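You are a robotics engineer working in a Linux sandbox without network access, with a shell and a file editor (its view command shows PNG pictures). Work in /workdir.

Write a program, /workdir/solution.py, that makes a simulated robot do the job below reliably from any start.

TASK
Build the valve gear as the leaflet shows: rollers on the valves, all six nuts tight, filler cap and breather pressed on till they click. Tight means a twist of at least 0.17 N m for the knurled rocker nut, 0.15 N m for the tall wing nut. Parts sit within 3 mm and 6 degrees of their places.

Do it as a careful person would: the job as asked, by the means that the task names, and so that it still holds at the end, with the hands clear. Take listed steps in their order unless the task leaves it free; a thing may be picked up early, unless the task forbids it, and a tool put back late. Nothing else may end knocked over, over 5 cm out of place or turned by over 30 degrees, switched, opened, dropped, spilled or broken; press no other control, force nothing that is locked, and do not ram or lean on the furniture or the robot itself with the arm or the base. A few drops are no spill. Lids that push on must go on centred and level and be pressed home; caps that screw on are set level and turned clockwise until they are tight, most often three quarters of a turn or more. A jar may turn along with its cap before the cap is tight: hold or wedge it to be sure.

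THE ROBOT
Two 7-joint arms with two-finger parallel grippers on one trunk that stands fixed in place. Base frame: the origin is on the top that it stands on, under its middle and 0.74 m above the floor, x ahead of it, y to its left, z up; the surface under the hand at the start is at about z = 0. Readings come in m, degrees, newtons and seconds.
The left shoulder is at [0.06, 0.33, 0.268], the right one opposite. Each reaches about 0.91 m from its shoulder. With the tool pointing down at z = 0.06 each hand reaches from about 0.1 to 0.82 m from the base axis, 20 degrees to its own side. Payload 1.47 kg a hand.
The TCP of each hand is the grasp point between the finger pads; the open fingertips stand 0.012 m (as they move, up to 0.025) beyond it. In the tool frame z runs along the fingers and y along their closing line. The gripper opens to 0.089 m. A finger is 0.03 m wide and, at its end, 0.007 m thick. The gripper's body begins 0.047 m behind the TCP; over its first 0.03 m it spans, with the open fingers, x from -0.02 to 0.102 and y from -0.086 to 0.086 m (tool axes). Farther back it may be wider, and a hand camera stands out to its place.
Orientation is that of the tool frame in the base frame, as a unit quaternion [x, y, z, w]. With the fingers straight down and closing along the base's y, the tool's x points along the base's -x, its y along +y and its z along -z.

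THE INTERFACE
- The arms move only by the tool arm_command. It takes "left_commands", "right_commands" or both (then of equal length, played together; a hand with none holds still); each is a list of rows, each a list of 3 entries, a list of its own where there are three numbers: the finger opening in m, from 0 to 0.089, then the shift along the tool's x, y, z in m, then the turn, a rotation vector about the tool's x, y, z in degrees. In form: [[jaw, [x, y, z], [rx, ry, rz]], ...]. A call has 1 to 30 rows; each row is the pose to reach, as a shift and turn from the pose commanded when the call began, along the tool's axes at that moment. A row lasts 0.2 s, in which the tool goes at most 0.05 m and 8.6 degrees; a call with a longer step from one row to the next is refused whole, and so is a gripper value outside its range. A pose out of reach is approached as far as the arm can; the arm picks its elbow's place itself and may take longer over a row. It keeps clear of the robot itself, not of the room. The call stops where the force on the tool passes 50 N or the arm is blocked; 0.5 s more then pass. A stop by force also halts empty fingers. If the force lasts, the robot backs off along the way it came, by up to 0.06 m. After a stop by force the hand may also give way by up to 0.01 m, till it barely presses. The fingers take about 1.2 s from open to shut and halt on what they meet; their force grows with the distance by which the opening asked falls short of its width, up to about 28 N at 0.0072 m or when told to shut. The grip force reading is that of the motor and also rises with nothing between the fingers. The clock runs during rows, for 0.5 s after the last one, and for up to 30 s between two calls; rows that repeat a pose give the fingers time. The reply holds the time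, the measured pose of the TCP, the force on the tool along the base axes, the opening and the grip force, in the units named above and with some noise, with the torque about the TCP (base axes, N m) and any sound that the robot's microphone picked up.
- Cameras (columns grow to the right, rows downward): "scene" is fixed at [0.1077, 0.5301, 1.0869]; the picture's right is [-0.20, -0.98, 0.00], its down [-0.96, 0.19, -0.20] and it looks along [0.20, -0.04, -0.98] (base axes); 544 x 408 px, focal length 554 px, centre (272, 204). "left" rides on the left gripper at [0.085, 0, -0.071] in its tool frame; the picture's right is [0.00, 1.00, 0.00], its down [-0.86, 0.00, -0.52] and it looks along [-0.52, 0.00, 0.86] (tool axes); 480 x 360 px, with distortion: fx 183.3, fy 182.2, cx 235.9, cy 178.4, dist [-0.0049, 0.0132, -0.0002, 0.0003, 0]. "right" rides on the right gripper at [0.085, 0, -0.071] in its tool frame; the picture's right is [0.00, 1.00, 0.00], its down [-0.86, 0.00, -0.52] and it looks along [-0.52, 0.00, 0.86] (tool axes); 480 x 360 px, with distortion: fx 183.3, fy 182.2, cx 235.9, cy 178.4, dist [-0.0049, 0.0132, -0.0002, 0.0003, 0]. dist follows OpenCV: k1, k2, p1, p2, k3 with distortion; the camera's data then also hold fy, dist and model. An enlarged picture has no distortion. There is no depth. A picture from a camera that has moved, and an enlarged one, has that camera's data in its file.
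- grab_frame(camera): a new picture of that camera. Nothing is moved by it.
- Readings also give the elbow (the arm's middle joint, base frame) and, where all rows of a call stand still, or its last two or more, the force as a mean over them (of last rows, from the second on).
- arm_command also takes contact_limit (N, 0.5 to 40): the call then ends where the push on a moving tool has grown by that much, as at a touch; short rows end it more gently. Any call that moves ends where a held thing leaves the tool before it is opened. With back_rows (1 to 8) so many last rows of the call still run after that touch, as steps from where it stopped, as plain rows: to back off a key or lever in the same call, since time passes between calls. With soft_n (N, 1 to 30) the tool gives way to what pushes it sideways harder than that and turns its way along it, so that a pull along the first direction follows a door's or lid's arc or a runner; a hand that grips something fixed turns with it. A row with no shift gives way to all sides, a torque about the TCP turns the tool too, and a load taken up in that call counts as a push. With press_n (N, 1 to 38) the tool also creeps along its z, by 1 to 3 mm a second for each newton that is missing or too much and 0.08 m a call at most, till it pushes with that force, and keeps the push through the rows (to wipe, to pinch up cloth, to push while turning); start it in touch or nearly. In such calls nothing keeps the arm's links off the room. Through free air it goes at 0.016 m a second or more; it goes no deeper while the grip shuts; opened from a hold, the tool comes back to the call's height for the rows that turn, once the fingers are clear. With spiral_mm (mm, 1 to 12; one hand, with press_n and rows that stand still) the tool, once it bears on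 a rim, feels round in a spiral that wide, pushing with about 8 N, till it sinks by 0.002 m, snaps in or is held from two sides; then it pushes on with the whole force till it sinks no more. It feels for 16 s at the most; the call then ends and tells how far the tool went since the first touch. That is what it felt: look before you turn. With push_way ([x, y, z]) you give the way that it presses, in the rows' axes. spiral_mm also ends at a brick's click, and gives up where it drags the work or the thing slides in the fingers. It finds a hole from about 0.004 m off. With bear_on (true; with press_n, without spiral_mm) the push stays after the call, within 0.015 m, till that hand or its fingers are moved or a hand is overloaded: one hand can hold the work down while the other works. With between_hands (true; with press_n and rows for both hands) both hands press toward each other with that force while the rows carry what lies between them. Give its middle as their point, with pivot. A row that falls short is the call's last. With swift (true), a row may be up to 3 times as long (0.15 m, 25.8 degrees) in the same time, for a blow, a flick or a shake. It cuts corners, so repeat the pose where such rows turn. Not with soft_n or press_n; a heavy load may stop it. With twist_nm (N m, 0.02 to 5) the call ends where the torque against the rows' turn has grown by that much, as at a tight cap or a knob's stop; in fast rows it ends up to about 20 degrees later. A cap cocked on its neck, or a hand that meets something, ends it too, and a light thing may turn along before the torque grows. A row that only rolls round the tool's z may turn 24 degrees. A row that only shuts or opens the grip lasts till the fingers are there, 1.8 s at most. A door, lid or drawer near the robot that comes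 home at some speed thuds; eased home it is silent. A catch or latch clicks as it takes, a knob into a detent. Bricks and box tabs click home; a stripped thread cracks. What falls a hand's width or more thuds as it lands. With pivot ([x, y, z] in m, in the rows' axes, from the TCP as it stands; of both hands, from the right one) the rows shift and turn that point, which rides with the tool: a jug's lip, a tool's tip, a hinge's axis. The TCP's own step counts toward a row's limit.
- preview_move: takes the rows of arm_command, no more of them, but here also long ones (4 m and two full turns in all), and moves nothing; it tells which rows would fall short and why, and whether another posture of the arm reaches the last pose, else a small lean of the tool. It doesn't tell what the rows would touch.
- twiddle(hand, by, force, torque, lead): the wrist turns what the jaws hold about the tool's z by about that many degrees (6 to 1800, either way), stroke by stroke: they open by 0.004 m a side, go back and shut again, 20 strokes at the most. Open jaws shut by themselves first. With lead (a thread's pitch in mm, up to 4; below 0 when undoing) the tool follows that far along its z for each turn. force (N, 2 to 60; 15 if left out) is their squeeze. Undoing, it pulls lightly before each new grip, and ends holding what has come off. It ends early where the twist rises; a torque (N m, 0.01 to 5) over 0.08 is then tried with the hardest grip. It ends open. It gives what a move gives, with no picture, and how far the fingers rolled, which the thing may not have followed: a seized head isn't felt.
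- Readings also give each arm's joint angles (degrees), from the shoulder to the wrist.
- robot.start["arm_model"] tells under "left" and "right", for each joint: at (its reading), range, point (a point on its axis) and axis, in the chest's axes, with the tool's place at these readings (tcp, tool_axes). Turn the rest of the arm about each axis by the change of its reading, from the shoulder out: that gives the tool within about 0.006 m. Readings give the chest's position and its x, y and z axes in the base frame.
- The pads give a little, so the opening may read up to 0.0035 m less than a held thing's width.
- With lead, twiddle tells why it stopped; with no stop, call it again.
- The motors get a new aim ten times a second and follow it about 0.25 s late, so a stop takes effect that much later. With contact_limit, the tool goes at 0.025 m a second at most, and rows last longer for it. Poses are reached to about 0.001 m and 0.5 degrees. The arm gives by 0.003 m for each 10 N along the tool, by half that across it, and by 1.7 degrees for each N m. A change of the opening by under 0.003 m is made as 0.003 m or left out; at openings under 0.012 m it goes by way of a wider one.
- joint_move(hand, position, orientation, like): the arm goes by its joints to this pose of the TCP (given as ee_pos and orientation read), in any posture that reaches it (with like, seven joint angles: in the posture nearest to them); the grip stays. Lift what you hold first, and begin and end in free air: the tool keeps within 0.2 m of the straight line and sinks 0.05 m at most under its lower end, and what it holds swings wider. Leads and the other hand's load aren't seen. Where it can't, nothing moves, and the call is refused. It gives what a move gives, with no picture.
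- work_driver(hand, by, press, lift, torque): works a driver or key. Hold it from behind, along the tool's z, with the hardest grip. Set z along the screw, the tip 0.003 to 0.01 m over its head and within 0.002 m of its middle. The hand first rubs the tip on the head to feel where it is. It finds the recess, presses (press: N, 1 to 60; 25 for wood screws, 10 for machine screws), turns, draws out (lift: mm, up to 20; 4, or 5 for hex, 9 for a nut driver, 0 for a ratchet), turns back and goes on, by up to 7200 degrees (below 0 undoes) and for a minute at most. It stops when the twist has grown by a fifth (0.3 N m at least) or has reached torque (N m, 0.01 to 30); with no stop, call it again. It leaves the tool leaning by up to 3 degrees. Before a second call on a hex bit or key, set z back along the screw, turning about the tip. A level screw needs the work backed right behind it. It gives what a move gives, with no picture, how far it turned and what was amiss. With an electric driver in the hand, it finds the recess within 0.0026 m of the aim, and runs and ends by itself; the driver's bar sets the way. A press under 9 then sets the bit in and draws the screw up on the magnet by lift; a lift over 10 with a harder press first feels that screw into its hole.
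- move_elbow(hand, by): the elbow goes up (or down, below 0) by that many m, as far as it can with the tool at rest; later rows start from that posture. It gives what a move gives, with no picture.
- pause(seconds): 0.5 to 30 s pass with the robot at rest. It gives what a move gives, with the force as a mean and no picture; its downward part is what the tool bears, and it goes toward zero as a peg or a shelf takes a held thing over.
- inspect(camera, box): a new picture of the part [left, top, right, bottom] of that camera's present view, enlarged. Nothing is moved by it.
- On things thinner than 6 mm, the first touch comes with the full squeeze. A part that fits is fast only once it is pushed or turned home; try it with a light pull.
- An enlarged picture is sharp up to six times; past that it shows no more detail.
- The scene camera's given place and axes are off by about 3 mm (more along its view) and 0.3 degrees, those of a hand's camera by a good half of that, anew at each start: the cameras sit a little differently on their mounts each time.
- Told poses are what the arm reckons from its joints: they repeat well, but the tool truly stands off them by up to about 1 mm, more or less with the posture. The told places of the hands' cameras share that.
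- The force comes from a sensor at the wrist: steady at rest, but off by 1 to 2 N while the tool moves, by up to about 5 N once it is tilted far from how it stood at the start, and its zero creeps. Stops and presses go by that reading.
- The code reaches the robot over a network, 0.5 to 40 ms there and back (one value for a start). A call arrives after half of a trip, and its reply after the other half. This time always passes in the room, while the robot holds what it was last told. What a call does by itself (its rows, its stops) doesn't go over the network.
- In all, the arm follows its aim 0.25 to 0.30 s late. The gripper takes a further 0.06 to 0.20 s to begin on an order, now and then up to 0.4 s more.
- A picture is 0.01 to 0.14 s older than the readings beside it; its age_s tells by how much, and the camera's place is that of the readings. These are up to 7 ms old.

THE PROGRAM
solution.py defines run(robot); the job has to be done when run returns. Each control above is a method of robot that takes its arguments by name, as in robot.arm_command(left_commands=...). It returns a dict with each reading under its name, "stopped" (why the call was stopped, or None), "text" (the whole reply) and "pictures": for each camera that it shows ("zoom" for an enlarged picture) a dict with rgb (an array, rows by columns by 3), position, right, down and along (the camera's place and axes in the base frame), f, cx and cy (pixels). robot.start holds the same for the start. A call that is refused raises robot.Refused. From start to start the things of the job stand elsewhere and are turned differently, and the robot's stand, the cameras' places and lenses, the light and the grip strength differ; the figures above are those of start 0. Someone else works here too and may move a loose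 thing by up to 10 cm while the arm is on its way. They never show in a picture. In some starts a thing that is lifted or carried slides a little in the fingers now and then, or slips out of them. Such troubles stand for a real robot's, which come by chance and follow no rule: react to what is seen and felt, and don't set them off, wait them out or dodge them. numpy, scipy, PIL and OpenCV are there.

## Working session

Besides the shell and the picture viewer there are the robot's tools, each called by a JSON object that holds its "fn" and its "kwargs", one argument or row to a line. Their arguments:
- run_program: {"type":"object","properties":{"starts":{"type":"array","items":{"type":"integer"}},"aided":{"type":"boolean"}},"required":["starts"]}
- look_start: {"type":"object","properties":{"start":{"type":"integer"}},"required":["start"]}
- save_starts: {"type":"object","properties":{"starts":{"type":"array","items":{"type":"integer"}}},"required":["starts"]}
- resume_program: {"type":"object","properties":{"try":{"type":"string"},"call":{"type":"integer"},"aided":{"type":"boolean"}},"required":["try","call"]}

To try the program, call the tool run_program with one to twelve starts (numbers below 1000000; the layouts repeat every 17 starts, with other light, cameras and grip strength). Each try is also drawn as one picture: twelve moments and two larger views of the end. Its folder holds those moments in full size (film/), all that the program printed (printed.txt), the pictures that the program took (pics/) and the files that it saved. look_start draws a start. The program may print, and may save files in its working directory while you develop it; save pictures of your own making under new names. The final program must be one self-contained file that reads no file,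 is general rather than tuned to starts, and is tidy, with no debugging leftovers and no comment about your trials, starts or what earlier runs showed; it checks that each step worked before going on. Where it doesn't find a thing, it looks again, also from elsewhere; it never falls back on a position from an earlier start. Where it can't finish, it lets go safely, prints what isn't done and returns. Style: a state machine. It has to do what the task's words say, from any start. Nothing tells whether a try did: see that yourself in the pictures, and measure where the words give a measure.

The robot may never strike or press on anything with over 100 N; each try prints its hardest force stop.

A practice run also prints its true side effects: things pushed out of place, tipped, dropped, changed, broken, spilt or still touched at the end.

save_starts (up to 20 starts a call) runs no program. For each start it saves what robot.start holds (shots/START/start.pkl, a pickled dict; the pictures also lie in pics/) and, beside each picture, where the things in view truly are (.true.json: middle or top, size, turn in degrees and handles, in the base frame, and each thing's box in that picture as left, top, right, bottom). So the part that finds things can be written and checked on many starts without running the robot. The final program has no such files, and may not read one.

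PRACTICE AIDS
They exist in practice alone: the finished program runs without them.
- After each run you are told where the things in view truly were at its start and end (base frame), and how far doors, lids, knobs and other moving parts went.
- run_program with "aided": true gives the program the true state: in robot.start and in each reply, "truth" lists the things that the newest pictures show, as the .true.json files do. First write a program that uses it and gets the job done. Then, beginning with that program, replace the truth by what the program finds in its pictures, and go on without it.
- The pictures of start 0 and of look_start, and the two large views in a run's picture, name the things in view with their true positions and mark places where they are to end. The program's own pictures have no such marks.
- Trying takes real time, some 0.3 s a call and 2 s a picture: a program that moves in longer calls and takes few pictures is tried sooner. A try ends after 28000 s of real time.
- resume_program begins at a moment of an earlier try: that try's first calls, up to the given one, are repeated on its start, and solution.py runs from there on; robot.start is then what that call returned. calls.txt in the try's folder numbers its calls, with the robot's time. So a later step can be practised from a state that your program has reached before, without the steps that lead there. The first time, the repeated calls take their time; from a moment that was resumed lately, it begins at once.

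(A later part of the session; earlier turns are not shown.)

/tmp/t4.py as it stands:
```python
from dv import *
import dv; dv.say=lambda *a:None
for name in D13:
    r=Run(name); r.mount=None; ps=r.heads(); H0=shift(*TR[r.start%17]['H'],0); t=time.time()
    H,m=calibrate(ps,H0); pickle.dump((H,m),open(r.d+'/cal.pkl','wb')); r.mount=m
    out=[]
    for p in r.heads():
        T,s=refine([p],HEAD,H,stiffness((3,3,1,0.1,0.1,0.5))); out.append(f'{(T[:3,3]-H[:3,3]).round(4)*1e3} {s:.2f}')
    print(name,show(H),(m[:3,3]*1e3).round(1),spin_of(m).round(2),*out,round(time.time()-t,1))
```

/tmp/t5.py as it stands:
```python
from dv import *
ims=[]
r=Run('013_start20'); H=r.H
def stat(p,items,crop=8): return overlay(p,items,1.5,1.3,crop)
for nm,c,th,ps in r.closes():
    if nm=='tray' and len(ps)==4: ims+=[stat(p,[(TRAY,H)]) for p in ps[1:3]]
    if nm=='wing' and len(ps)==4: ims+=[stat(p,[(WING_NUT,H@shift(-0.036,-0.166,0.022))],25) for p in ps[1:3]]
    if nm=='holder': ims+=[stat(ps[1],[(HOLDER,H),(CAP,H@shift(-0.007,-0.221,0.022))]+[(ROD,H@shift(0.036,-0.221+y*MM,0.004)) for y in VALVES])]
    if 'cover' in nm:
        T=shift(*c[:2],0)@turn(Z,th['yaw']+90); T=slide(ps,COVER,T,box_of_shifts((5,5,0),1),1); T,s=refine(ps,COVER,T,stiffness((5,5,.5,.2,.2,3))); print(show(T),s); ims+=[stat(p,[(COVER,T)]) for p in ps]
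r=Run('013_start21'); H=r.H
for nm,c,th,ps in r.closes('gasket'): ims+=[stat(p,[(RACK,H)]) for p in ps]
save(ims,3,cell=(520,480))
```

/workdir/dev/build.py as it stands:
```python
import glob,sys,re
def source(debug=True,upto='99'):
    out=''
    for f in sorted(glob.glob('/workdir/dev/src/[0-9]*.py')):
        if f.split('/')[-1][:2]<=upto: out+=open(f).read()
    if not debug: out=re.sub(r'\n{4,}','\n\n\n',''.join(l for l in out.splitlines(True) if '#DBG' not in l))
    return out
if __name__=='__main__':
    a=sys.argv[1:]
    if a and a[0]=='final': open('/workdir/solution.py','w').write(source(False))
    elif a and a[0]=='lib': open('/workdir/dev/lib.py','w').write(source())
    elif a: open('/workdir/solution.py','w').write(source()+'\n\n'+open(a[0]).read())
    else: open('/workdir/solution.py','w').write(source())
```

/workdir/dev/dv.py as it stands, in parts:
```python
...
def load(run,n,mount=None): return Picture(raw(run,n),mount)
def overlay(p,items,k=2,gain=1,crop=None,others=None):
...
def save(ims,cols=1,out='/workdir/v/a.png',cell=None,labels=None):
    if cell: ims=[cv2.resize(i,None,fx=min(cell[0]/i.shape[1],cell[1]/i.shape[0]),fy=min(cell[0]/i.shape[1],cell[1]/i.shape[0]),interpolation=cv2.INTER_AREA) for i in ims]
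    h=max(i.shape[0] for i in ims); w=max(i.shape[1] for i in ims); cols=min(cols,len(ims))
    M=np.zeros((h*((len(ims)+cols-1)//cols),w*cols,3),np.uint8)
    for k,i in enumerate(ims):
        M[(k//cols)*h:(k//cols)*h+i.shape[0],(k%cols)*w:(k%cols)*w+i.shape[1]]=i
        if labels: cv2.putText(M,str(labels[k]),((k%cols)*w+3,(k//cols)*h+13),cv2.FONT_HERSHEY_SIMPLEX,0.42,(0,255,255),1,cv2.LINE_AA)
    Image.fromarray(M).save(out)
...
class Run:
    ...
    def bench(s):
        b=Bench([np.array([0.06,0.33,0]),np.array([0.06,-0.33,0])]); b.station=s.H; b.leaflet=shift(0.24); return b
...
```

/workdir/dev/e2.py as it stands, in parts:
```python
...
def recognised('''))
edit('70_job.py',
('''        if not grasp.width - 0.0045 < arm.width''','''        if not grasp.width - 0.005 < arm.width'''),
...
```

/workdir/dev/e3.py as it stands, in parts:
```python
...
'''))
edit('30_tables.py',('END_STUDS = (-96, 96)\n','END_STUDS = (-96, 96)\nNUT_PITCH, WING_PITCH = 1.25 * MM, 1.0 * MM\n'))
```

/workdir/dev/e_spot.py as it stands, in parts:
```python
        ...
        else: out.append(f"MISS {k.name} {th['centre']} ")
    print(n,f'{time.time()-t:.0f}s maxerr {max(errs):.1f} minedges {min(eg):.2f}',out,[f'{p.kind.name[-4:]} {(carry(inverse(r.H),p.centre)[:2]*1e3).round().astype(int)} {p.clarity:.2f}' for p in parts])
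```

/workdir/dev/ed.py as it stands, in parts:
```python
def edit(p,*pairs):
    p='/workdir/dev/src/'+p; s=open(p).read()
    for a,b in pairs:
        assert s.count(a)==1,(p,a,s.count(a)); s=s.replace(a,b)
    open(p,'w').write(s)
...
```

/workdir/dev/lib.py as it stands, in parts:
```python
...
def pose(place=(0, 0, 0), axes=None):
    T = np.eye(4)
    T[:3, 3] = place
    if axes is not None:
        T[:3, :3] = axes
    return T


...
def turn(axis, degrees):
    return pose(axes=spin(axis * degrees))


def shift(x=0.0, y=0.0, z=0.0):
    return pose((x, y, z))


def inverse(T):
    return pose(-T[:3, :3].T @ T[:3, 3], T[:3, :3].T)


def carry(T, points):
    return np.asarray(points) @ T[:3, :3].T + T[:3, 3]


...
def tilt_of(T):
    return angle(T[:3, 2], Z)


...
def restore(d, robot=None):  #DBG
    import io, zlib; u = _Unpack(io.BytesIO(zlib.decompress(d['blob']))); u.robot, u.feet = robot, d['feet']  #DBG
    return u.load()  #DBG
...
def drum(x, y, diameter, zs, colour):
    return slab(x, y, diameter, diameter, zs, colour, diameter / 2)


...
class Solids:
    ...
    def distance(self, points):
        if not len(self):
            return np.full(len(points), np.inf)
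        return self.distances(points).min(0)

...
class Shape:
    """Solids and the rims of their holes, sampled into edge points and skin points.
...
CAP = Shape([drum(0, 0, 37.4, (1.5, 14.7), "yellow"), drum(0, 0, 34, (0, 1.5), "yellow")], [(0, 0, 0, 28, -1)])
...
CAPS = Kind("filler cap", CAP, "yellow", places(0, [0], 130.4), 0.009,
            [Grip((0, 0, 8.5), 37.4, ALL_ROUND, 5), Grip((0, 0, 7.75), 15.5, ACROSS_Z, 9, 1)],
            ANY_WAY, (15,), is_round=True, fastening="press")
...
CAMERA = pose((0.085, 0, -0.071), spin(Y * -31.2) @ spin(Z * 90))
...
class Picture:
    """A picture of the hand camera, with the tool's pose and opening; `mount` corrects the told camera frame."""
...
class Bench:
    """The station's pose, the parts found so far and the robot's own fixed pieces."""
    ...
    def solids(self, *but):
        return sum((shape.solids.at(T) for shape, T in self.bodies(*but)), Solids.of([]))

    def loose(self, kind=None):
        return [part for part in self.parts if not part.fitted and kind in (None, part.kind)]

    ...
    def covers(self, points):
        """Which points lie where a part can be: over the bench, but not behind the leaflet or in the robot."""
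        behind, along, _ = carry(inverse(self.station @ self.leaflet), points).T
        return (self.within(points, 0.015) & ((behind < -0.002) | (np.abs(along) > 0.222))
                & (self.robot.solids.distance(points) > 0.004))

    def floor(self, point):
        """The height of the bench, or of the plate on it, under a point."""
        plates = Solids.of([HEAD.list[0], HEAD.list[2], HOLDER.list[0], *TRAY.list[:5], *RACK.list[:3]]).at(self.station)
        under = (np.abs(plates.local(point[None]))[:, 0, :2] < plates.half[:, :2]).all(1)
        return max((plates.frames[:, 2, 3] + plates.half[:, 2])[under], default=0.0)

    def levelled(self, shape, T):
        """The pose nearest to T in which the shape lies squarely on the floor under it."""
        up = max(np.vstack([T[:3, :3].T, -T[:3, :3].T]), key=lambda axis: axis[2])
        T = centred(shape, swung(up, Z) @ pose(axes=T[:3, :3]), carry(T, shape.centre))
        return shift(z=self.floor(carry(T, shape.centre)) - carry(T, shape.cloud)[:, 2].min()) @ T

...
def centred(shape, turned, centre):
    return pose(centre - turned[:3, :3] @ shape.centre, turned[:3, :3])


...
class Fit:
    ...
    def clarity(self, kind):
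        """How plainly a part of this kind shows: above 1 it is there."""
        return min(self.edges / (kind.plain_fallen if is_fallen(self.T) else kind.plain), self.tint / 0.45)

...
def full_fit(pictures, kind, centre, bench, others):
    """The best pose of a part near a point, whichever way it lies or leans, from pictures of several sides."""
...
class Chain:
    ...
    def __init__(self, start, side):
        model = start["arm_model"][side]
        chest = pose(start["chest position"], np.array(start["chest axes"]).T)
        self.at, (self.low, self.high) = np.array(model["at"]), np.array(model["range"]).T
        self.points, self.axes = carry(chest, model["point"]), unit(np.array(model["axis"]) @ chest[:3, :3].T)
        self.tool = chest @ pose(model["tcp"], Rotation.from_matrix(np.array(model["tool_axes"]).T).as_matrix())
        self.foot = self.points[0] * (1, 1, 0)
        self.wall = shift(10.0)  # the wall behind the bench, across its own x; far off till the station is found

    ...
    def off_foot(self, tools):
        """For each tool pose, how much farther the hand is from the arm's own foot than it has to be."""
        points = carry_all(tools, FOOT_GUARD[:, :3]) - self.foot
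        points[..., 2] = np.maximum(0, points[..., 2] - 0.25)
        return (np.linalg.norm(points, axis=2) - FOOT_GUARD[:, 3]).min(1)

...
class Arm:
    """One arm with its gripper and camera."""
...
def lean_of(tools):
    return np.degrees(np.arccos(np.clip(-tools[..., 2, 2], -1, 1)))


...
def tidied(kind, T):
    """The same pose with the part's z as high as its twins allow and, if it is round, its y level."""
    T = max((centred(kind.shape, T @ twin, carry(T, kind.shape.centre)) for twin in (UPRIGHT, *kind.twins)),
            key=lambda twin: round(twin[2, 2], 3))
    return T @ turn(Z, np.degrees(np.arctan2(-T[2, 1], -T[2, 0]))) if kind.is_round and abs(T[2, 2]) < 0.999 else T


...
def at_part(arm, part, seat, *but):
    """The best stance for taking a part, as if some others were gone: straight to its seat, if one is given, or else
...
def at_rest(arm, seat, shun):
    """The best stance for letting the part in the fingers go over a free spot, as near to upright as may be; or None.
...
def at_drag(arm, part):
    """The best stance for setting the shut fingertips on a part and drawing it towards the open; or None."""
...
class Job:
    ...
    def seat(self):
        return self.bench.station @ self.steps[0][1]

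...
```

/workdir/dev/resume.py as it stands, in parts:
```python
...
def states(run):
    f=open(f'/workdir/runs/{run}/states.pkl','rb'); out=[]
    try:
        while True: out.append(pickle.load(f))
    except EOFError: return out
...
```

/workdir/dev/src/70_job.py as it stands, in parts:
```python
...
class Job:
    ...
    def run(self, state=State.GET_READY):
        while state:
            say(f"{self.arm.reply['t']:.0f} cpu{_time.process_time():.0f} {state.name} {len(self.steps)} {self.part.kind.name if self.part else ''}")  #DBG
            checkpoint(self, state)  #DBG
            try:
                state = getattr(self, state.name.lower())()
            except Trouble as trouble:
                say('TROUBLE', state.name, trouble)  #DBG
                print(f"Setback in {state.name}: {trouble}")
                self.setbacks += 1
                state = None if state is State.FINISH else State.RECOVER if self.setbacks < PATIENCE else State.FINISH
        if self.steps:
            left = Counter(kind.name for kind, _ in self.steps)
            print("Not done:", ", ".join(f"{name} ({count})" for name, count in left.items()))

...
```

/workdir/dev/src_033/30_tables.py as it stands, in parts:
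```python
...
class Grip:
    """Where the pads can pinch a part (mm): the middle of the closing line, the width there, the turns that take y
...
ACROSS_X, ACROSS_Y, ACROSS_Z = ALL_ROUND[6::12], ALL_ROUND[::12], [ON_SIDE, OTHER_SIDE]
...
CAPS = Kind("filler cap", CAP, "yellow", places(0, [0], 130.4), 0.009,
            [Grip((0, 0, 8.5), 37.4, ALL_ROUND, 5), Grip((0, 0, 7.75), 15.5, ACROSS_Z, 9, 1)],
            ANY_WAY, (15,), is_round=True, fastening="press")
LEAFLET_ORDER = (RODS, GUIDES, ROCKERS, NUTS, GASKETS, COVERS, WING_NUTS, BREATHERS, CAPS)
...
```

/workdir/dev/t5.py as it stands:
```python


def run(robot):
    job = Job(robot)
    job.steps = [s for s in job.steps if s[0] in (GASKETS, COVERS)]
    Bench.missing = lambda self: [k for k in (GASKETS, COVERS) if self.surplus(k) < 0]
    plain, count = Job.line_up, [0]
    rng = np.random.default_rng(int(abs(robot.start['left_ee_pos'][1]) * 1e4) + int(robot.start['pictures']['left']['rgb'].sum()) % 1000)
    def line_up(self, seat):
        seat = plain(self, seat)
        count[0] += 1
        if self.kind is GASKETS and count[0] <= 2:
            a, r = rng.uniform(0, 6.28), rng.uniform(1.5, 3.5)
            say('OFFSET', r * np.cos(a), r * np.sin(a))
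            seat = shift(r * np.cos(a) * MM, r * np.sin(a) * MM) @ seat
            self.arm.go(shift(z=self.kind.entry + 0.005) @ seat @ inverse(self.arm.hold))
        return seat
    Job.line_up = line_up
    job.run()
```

```bash
cd /workdir; wc -l dev/sim.py dev/t5.py dev/t4.py; cat dev/sim.py | head -70; python3 - <<'EOF'
import pickle
TR=pickle.load(open('/workdir/dev/truth.pkl','rb'))
print(TR[0].keys())
for k,v in TR.items() if isinstance(TR,dict) else enumerate(TR):
    for key,val in v.items():
        if isinstance(val,list):
            for t in val:
                if isinstance(t,dict) and 'cap' in t.get('name',''): print(k,t)
EOF
```

```text
  29 dev/sim.py
  19 dev/t5.py
  41 dev/t4.py
  89 total
from dv import *
import pickle
class FakeArm(Arm):
    def __init__(s,d,bench):
        s.chain=Chain.__new__(Chain); s.chain.__dict__.update(d['chain']); s.q=d['q']; s.T=s.aim=d['T']; s.bench=bench; s.load=None; s.width=s.opening=0.04; s.previews=0; s.side='left'
    def reaches(s,T,opening):
        s.previews+=1; return s.chain.off_foot(T[None])[0]>0.011
def scene(d):
    b=Bench(d['feet']); b.station=d['station']; b.leaflet=shift(0.24)
    b.parts=[Part(LEAFLET_ORDER[k],T,fitted=f,measured=m) for k,T,f,m in d['parts']]
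    for p in b.parts: p.T=shift(z=max(0.0,-carry(p.T,p.shape.cloud)[:,2].min()))@p.T
    steps=[(k,s) for k in LEAFLET_ORDER for s in k.seats][-d['steps']:]
    part=b.parts[d['i']]
    return FakeArm(d,b),part,(b.station@steps[0][1] if steps[0][0] is part.kind else None)
def tell(arm,part,f):
    if not f: return 'NONE'
    grip=[g for g in part.kind.grips if abs(g.width*MM-f.width)<1e-6]
    b=max(bite(f.G[None],faces(part.shape,g,w)[0],f.width)[0] for g in grip for w in range(len(g.ways)) if abs(g.ways[w][:3,1]@f.G[:3,1])>0.999)
    s=f"{'seat' if f.to_seat else 'move'} c{f.cost:.1f} lean {lean_of(f.T):.0f} skew {span(spin_of(f.T@inverse(part.T@f.G))):.0f} G {show(f.G)} w{f.width*1e3:.0f}/{f.opening*1e3:.0f} bite {b*1e3:.1f} foot {arm.chain.off_foot(f.T[None])[0]*1e3:.0f} gap {arm.bench.obstacles(part).gap(gripper(round(f.opening*1e3),round(f.width*1e3)).at(f.T))*1e3:.1f}"
    if not f.to_seat:
        arm.load,arm.hold,arm.held_width=part,inverse(f.G),f.width
        r=at_rest(arm); arm.load=None
        if r: P=r.T@inverse(f.G); s+=f" -> tilt {tilt_of(P):.0f} lean {lean_of(r.T):.0f} low {carry(P,part.shape.cloud)[:,2].min()*1e3:.1f} c{r.cost:.1f}"
        else: s+=' -> NO REST'
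    return s
if __name__=='__main__':
    for s,d in pickle.load(open('/workdir/dev/fails022.pkl','rb')).items():
        arm,part,seat=scene(d); t=time.time(); f=at_part(arm,part,seat); t=time.time()-t
        print(s,part.kind.name,f'{t:.1f}s p{arm.previews}',tell(arm,part,f))
dict_keys(['H', 'things'])
```

```bash
cd /workdir; cat > /tmp/t.py <<'EOF'
from dv import *
pics=[]
for n in (987,989,991):
    d=json.load(open(f'/workdir/runs/036_start134/pics/{n}_zoom.json')); d['rgb']=np.array(Image.open(f'/workdir/runs/036_start134/pics/{n}_zoom.png').convert('RGB'))
    cam=pose(d['position'],np.array([d['right'],d['down'],d['along']]).T)
    u,_,vt=np.linalg.svd(cam[:3,:3]); cam[:3,:3]=u@vt
    pics.append(Picture(d,cam@inverse(CAMERA),0.04,pose()))
b=Bench([np.array([0.06,0.33,0]),np.array([0.06,-0.33,0])]); b.station=shift(0.29,0.4925); b.leaflet=shift(0.24)
for name,shape in (('now',CAP),*((h,Shape([drum(0,0,37.4,(1.5,h-1.5),'yellow'),drum(0,0,34,(0,h),'yellow')],[(0,0,0,28,-1)])) for h in (15.5,16.2,17,18,19))):
    k=replace(CAPS,shape=shape)
    f=full_fit(pics,k,np.array([0.416,0.223,0.019]),b,b.solids()); print(name,f,f.clarity(k))
    if name=='now': ims=[overlay(p,[(shape,f.T)],1,crop=40) for p in pics]
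    if name==17: ims+=[overlay(p,[(shape,f.T)],1,crop=40) for p in pics]
save(ims,3,cell=(460,360))
EOF
./py /tmp/t.py; python3 - <<'EOF'
import pickle
TR=pickle.load(open('/workdir/dev/truth.pkl','rb'))
for k in range(17):
    th=TR[k]['things']
    for t in (th.values() if isinstance(th,dict) else th):
        if 'cap' in t['name'] or 'breather' in t['name']: print(k,{a:b for a,b in t.items() if a not in('box',)})
EOF
```

```text
now <(411.9,216.3,19.0) yaw 164.4 tilt 88.9 m438 e0.66 t0.99> 1.3110511055322758
15.5 <(412.1,216.3,19.6) yaw 165.1 tilt 90.0 m488 e0.67 t0.99> 1.3441811214264054
16.2 <(411.9,215.7,18.9) yaw 165.4 tilt 89.9 m473 e0.64 t0.98> 1.2880894299906371
17 <(412.5,215.6,18.9) yaw 168.3 tilt 89.9v m418 e0.53 t0.97> 1.0592095189474493
18 <(412.1,214.6,18.3) yaw 168.9 tilt 89.2v m384 e0.48 t0.96> 0.958892376666203
19 <(416.9,234.5,19.0) yaw -17.6 tilt 85.0v m386 e0.46 t0.94> 0.9102777222900416
```

View /workdir/v/a.png

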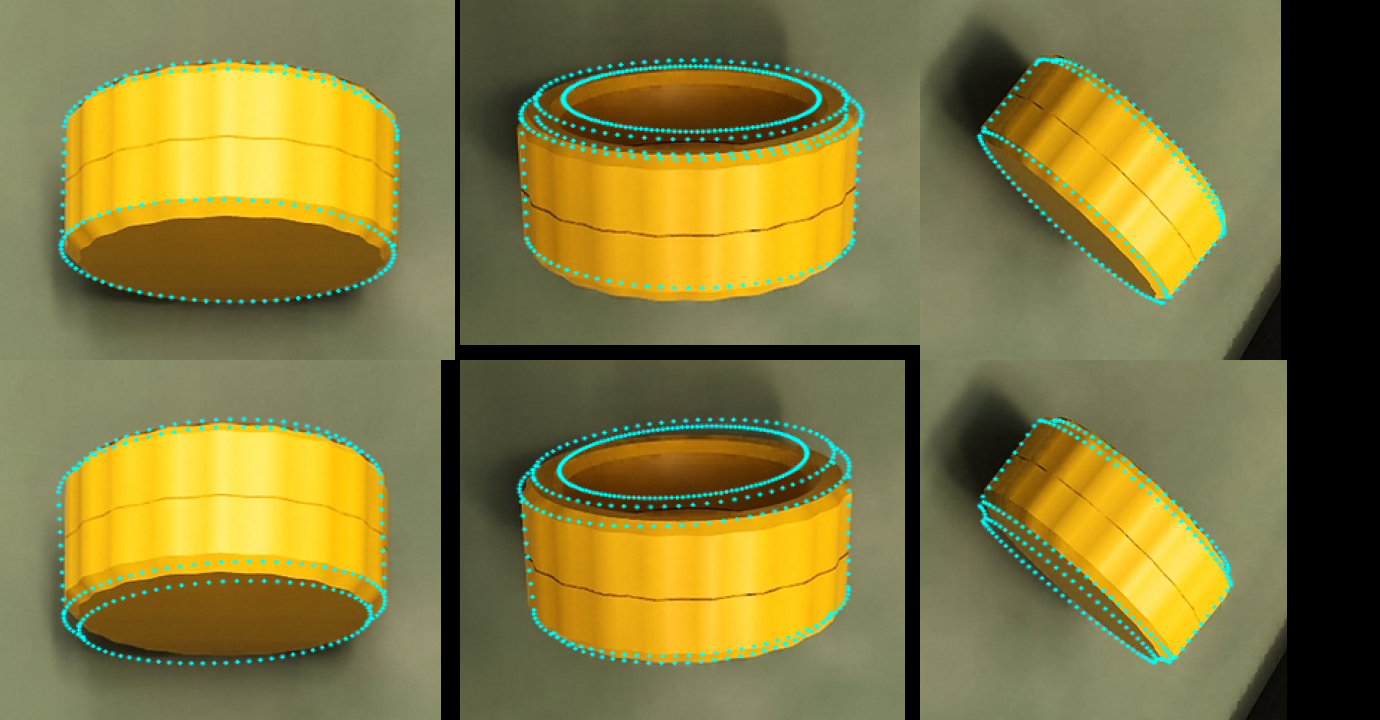

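```bash
cd /workdir/dev; cat > /tmp/e.py <<'EOF'
from ed import *
edit('30_tables.py', ("Grip((0, 0, 7.75), 15.5, ACROSS_Z, 9, 1)", "Grip((0, 0, 7.35), 14.7, ACROSS_Z, 9, 1)"))
EOF
PYTHONPATH=. python3 /tmp/e.py; cd ..; cat > dev/fuzz.py <<'EOF'
from dv import *
import traceback
from resume import states
Arm.reaches=lambda s,T,opening: s.chain.off_foot(T[None])[0]>0.011
def say(*a): pass
run=sys.argv[1]; rng=np.random.default_rng(int(sys.argv[2])); names=sys.argv[3:]
S=states(run)
for kind in LEAFLET_ORDER:
    if names and kind.name.split()[-1] not in names: continue
    n=sum(len(k.seats) for k in LEAFLET_ORDER[LEAFLET_ORDER.index(kind):])
    d=[d for d in S if d['steps']==n and d['state']=='PLAN'][0]
    for rest in kind.rests:
        for trial in range(3):
            job,_=restore(d); arm,bench=job.arm,job.bench
            part=bench.loose(kind)[0]
            while True:
                spot=carry(bench.station,(rng.uniform(-0.25,0.2),rng.uniform(-0.3,0.33),0))
                T=bench.levelled(part.shape,centred(part.shape,turn(Z,rng.uniform(0,360))@rest,spot))
                if bench.floor(spot)<0.001 and bench.covers(spot[None])[0] and bench.solids(part).distance(carry(T,part.shape.cloud)).min()>0.004: break
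            part.T=tidied(kind,T); part.moves=0; out=[]; t=time.time()
            try:
                for move in range(6):
                    f=at_part(arm,part,job.seat)
                    if not f: out.append('NONE drag' if kind.is_small and at_drag(arm,part) else 'NONE'); break
                    if f.to_seat: out.append(f'seat({f.doubt:.1f})'); break
                    arm.load,arm.hold,arm.held_width=part,inverse(f.G),f.width
                    r=at_rest(arm,job.seat,[]); arm.load=None
                    if not r: out.append('NO REST'); break
                    P=r.T@arm.hold; part.T=tidied(kind,bench.levelled(part.shape,P)); part.moves+=1
                    out.append(f'move({f.doubt:.1f} w{f.width*1e3:.0f} lean{lean_of(f.T):.0f}->{lean_of(r.T):.0f} tilt{tilt_of(P):.0f})')
            except Exception: out.append(traceback.format_exc()[-400:])
            print(kind.name,f'{tilt_of(rest):.0f}',(spot[:2]*1e3).round(),' '.join(out),f'{time.time()-t:.0f}s',flush=True)
EOF
(./py dev/fuzz.py 033_start110 1 > /tmp/f1.txt 2>&1 &  ./py dev/fuzz.py 033_start114 2 > /tmp/f2.txt 2>&1; wait); cat /tmp/f1.txt /tmp/f2.txt | sort -s -k1,2 | cut -c1-260
```

```text
breather 0 [394. 309.] seat(0.1) 1s
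breather 0 [ 82. 565.] seat(0.0) 1s
breather 0 [120. 511.] seat(0.0) 1s
breather 0 [ 456. -134.] seat(0.0) 1s
breather 0 [192.  20.] seat(0.1) 1s
breather 0 [147. 393.] move(1.1 w27 lean34->34 tilt0) seat(0.0) 2s
breather 180 [442. 164.] move(1.7 w27 lean34->56 tilt90) move(0.7 w27 lean22->56 tilt12) seat(0.0) 3s
breather 180 [409. 205.] move(1.7 w27 lean34->56 tilt90) move(0.7 w27 lean22->55 tilt12) seat(0.0) 3s
breather 180 [138. 214.] move(1.7 w27 lean34->56 tilt90) move(0.7 w27 lean22->55 tilt12) seat(0.0) 3s
breather 180 [160. 376.] move(1.7 w27 lean34->56 tilt90) move(0.7 w27 lean23->56 tilt12) seat(0.0) 3s
breather 180 [161. 148.] move(1.7 w27 lean34->56 tilt90) move(0.7 w27 lean22->55 tilt12) seat(0.0) 3s
breather 180 [400.  53.] move(1.7 w27 lean34->56 tilt90) move(0.7 w27 lean22->55 tilt12) seat(0.0) 3s
breather 90 [118.  38.] move(2.2 w27 lean27->56 tilt12) seat(0.0) 2s
breather 90 [70. 50.] move(3.2 w27 lean23->23 tilt90) move(0.7 w27 lean23->56 tilt12) seat(0.0) 3s
breather 90 [201. 334.] NONE 3s
breather 90 [ 393. -110.] move(1.2 w27 lean34->56 tilt0) seat(0.0) 3s
breather 90 [126.  54.] move(0.0 w27 lean0->0 tilt90) move(1.1 w27 lean27->56 tilt12) seat(0.0) 4s
breather 90 [100. 224.] move(2.1 w32 lean34->0 tilt90) move(1.6 w27 lean37->44 tilt12) seat(0.0) 3s
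cover 0 [110. 167.] seat(0.4) 4s
cover 0 [ 48. 175.] seat(0.0) 3s
cover 0 [51. 99.] seat(0.4) 3s
cover 0 [106. 152.] seat(0.4) 4s
cover 0 [  46. -148.] seat(0.4) 4s
cover 0 [ 93. 138.] seat(0.4) 4s
filler cap 0 [145.  15.] seat(0.1) 1s
filler cap 0 [467. 135.] seat(0.0) 1s
filler cap 0 [195.  45.] seat(0.0) 1s
filler cap 90 [205. 347.] move(5.4 w15 lean11->54 tilt36) seat(0.0) 2s
filler cap 90 [381.  92.] move(1.4 w37 lean34->44 tilt12) seat(0.0) 2s
filler cap 90 [168. 377.] move(1.4 w37 lean37->34 tilt90) move(1.1 w37 lean27->56 tilt12) seat(0.0) 4s
filler cap 180 [138. 371.] move(1.6 w37 lean34->56 tilt90) move(1.1 w37 lean27->56 tilt12) seat(0.0) 3s
filler cap 180 [205. 151.] move(2.0 w37 lean34->56 tilt90) move(1.4 w37 lean34->44 tilt12) seat(0.0) 3s
filler cap 180 [113. 511.] move(1.6 w37 lean34->56 tilt90) move(1.1 w37 lean27->56 tilt12) seat(0.0) 3s
filler cap 0 [486.  28.] seat(0.0) 1s
filler cap 0 [471.  73.] seat(0.0) 1s
filler cap 0 [447.  77.] seat(0.0) 1s
filler cap 90 [142. -48.] move(0.8 w37 lean0->66 tilt24) seat(0.0) 2s
filler cap 90 [179.  79.] move(0.3 w37 lean15->0 tilt90) move(0.5 w37 lean19->31 tilt48) move(1.1 w37 lean27->56 tilt12) seat(0.0) 4s
filler cap 90 [114.  33.] move(1.1 w37 lean27->56 tilt12) seat(0.0) 2s
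filler cap 180 [195.  43.] move(1.6 w37 lean34->56 tilt90) move(1.1 w37 lean27->56 tilt12) seat(0.0) 3s
filler cap 180 [411. -28.] move(1.6 w37 lean34->56 tilt90) move(1.1 w37 lean27->56 tilt12) seat(0.0) 3s
filler cap 180 [463.  -7.] move(1.6 w37 lean34->56 tilt90) move(0.3 w37 lean0->66 tilt24) seat(0.0) 3s
gasket 0 [102. 613.] seat(2.9) 1s
gasket 0 [128. 146.] seat(3.9) 1s
gasket 0 [169. 590.] seat(2.9) 1s
gasket 0 [ 63. 122.] seat(3.0) 0s
gasket 0 [ 64. 136.] seat(2.9) 1s
gasket 0 [  52. -176.] NONE 1s
knurled nut 0 [203. 472.] seat(0.0) 1s
knurled nut 0 [ 97. 133.] seat(0.0) 1s
knurled nut 0 [169. 486.] seat(0.0) 1s
knurled nut 90 [ 74. 600.] move(1.9 w22 lean56->22 tilt12) seat(0.0) 3s
knurled nut 90 [388. 326.] move(1.7 w22 lean0->66 tilt24) seat(0.0) 2s
knurled nut 90 [ 54. 111.] move(1.9 w22 lean56->22 tilt12) seat(0.0) 2s
knurled nut 180 [362. 167.] move(0.9 w22 lean0->0 tilt180) move(2.8 w22 lean56->22 tilt102) move(1.3 w22 lean11->55 tilt24) seat(0.0) 4s
knurled nut 180 [ 60. 103.] move(2.8 w22 lean56->22 tilt102) move(2.1 w22 lean19->65 tilt36) seat(0.0) 3s
knurled nut 180 [ 92. 220.] move(2.8 w22 lean56->22 tilt102) move(1.9 w22 lean56->22 tilt12) seat(0.0) 3s
knurled nut 0 [ 144. -166.] seat(0.0) 1s
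knurled nut 0 [ 202. -152.] seat(0.0) 1s
knurled nut 0 [ 60. 185.] seat(0.0) 1s
knurled nut 90 [112. -94.] move(1.2 w22 lean22->31 tilt36) seat(0.0) 2s
knurled nut 90 [411.  81.] move(1.3 w22 lean0->66 tilt24) seat(0.0) 2s
knurled nut 90 [ 67. -25.] NONE 2s
knurled nut 180 [122. 258.] move(2.8 w22 lean56->22 tilt102) move(2.5 w22 lean0->66 tilt24) seat(0.0) 3s
knurled nut 180 [ 176. -171.] move(1.8 w22 lean23->55 tilt102) move(1.3 w22 lean0->66 tilt24) seat(0.0) 3s
knurled nut 180 [204. 206.] move(2.8 w22 lean23->56 tilt102) move(1.6 w22 lean23->56 tilt12) seat(0.0) 3s
pushrod 90 [412. 250.] seat(4.3) 3s
pushrod 90 [ 52. 468.] seat(4.0) 1s
pushrod 90 [131. 158.] seat(4.5) 1s
pushrod 90 [158. -19.] move(2.8 w8 lean0->0 tilt90) seat(4.4) 4s
pushrod 90 [ 82. 171.] seat(4.5) 1s
pushrod 90 [ 125. -172.] move(1.2 w8 lean0->0 tilt90) seat(4.4) 4s
pushrod guide 0 [164.  94.] seat(0.0) 1s
pushrod guide 0 [125.  44.] move(1.0 w16 lean11->11 tilt0) seat(0.0) 2s
pushrod guide 0 [162.  -3.] seat(0.6) 1s
pushrod guide 90 [136. 396.] move(5.3 w58 lean56->10 tilt156) seat(0.6) 2s
pushrod guide 90 [442. 259.] move(0.8 w58 lean0->54 tilt144) seat(0.0) 2s
pushrod guide 90 [150. 477.] move(2.1 w58 lean22->31 tilt36) seat(0.0) 2s
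pushrod guide 0 [183. 375.] seat(0.6) 1s
pushrod guide 0 [  86. -183.] seat(1.4) 1s
pushrod guide 0 [118. -93.] move(0.5 w16 lean0->0 tilt0) seat(1.5) 1s
pushrod guide 90 [  91. -194.] move(2.2 w58 lean11->55 tilt156) seat(1.4) 2s
pushrod guide 90 [85. 77.] move(2.5 w58 lean22->56 tilt168) seat(1.5) 2s
pushrod guide 90 [173. 377.] move(2.4 w10 lean34->54 tilt36) seat(0.6) 2s
rocker 0 [113. 229.] seat(1.3) 1s
rocker 0 [ 42. 158.] seat(0.8) 1s
rocker 0 [ 72. 155.] seat(0.4) 1s
rocker 0 [482.  74.] seat(0.8) 1s
rocker 0 [62. 38.] move(3.7 w60 lean23->11 tilt12) seat(0.0) 2s
rocker 0 [135.  71.] seat(0.0) 1s
rocker 180 [474. 245.] move(0.0 w20 lean0->0 tilt180) move(2.5 w20 lean56->54 tilt109) move(2.4 w60 lean23->22 tilt90) move(2.1 w60 lean22->56 tilt12) seat(0.0) 4s
rocker 180 [124. 240.] move(1.9 w20 lean34->54 tilt119) move(2.1 w60 lean23->56 tilt12) seat(0.0) 3s
rocker 180 [418. 238.] move(2.3 w60 lean23->56 tilt102) move(1.9 w60 lean11->55 tilt24) seat(0.0) 2s
rocker 180 [109.  39.] move(1.9 w20 lean34->54 tilt119) move(4.5 w60 lean23->56 tilt12) seat(0.0) 2s
rocker 180 [ 128. -166.] move(3.5 w60 lean23->56 tilt102) move(2.8 w16 lean23->54 tilt36) seat(0.7) 2s
rocker 180 [150.  88.] move(0.0 w20 lean0->0 tilt180) move(1.5 w20 lean22->54 tilt123) move(2.5 w16 lean22->42 tilt48) move(1.9 w16 lean11->54 tilt36) seat(0.0) 4s
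rocker 90 [ 88. 121.] move(2.3 w60 lean34->32 tilt24) seat(0.0) 2s
rocker 90 [181. 190.] move(2.5 w16 lean22->54 tilt36) seat(0.0) 2s
rocker 90 [385. 324.] move(2.1 w60 lean23->56 tilt12) seat(0.0) 1s
rocker 90 [178. 242.] move(2.2 w16 lean22->54 tilt36) seat(0.0) 2s
rocker 90 [130. 615.] move(2.1 w60 lean23->56 tilt12) seat(0.0) 2s
rocker 90 [376. 271.] move(1.2 w60 lean0->0 tilt90) move(2.1 w60 lean23->56 tilt12) seat(0.0) 2s
rocker 90 [123.  81.] move(1.0 w16 lean0->0 tilt90) move(1.7 w60 lean11->55 tilt24) seat(0.3) 2s
rocker 90 [ 79. -46.] move(4.0 w60 lean23->11 tilt102) move(2.1 w60 lean11->55 tilt24) seat(0.3) 2s
rocker 90 [223. 407.] move(2.9 w60 lean56->22 tilt12) seat(0.0) 1s
rocker 90 [126.  91.] move(3.3 w60 lean11->55 tilt24) seat(0.0) 1s
rocker 90 [109.  66.] move(5.9 w60 lean23->56 tilt12) seat(0.0) 2s
rocker 90 [151. 170.] move(3.9 w60 lean34->44 tilt12) seat(0.0) 2s
wing nut 0 [ 77. 190.] seat(0.1) 4s
wing nut 0 [375. 219.] seat(0.0) 4s
wing nut 0 [206. 199.] seat(0.0) 3s
wing nut 90 [184. 430.] move(3.0 w10 lean34->56 tilt0) seat(0.0) 12s
wing nut 90 [187. 588.] move(3.0 w10 lean34->56 tilt0) seat(0.0) 12s
wing nut 90 [486.  19.] move(5.0 w14 lean56->34 tilt0) seat(0.0) 11s
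wing nut 0 [164. 276.] move(1.0 w8 lean22->22 tilt0) seat(0.0) 12s
wing nut 0 [108.  78.] seat(0.0) 5s
wing nut 0 [406. 128.] seat(0.0) 4s
wing nut 90 [  50. -206.] move(4.3 w77 lean56->44 tilt90) move(3.0 w10 lean34->56 tilt0) seat(0.0) 45s
wing nut 90 [457.  64.] move(1.0 w14 lean0->0 tilt90) move(3.0 w10 lean34->56 tilt0) seat(0.0) 43s
wing nut 90 [270. 411.] move(1.4 w77 lean11->1 tilt90) move(3.0 w10 lean34->56 tilt0) seat(0.0) 49s
```

```bash
cd /workdir/dev; cat > /tmp/e.py <<'EOF'
from ed import *
edit('70_job.py', ("""            except Trouble as trouble:
                say('TROUBLE', state.name, trouble)  #DBG
""", """            except Exception as trouble:  # whatever goes wrong, the job has to end with the hand empty and clear
                say('TROUBLE', state.name, trouble if isinstance(trouble, Trouble) else 'CRASH ' + __import__('traceback').format_exc())  #DBG
"""))
EOF
PYTHONPATH=. python3 /tmp/e.py; cd ..; python3 dev/build.py; cp -r dev/src dev/src_037
```

```text
(no output)
```

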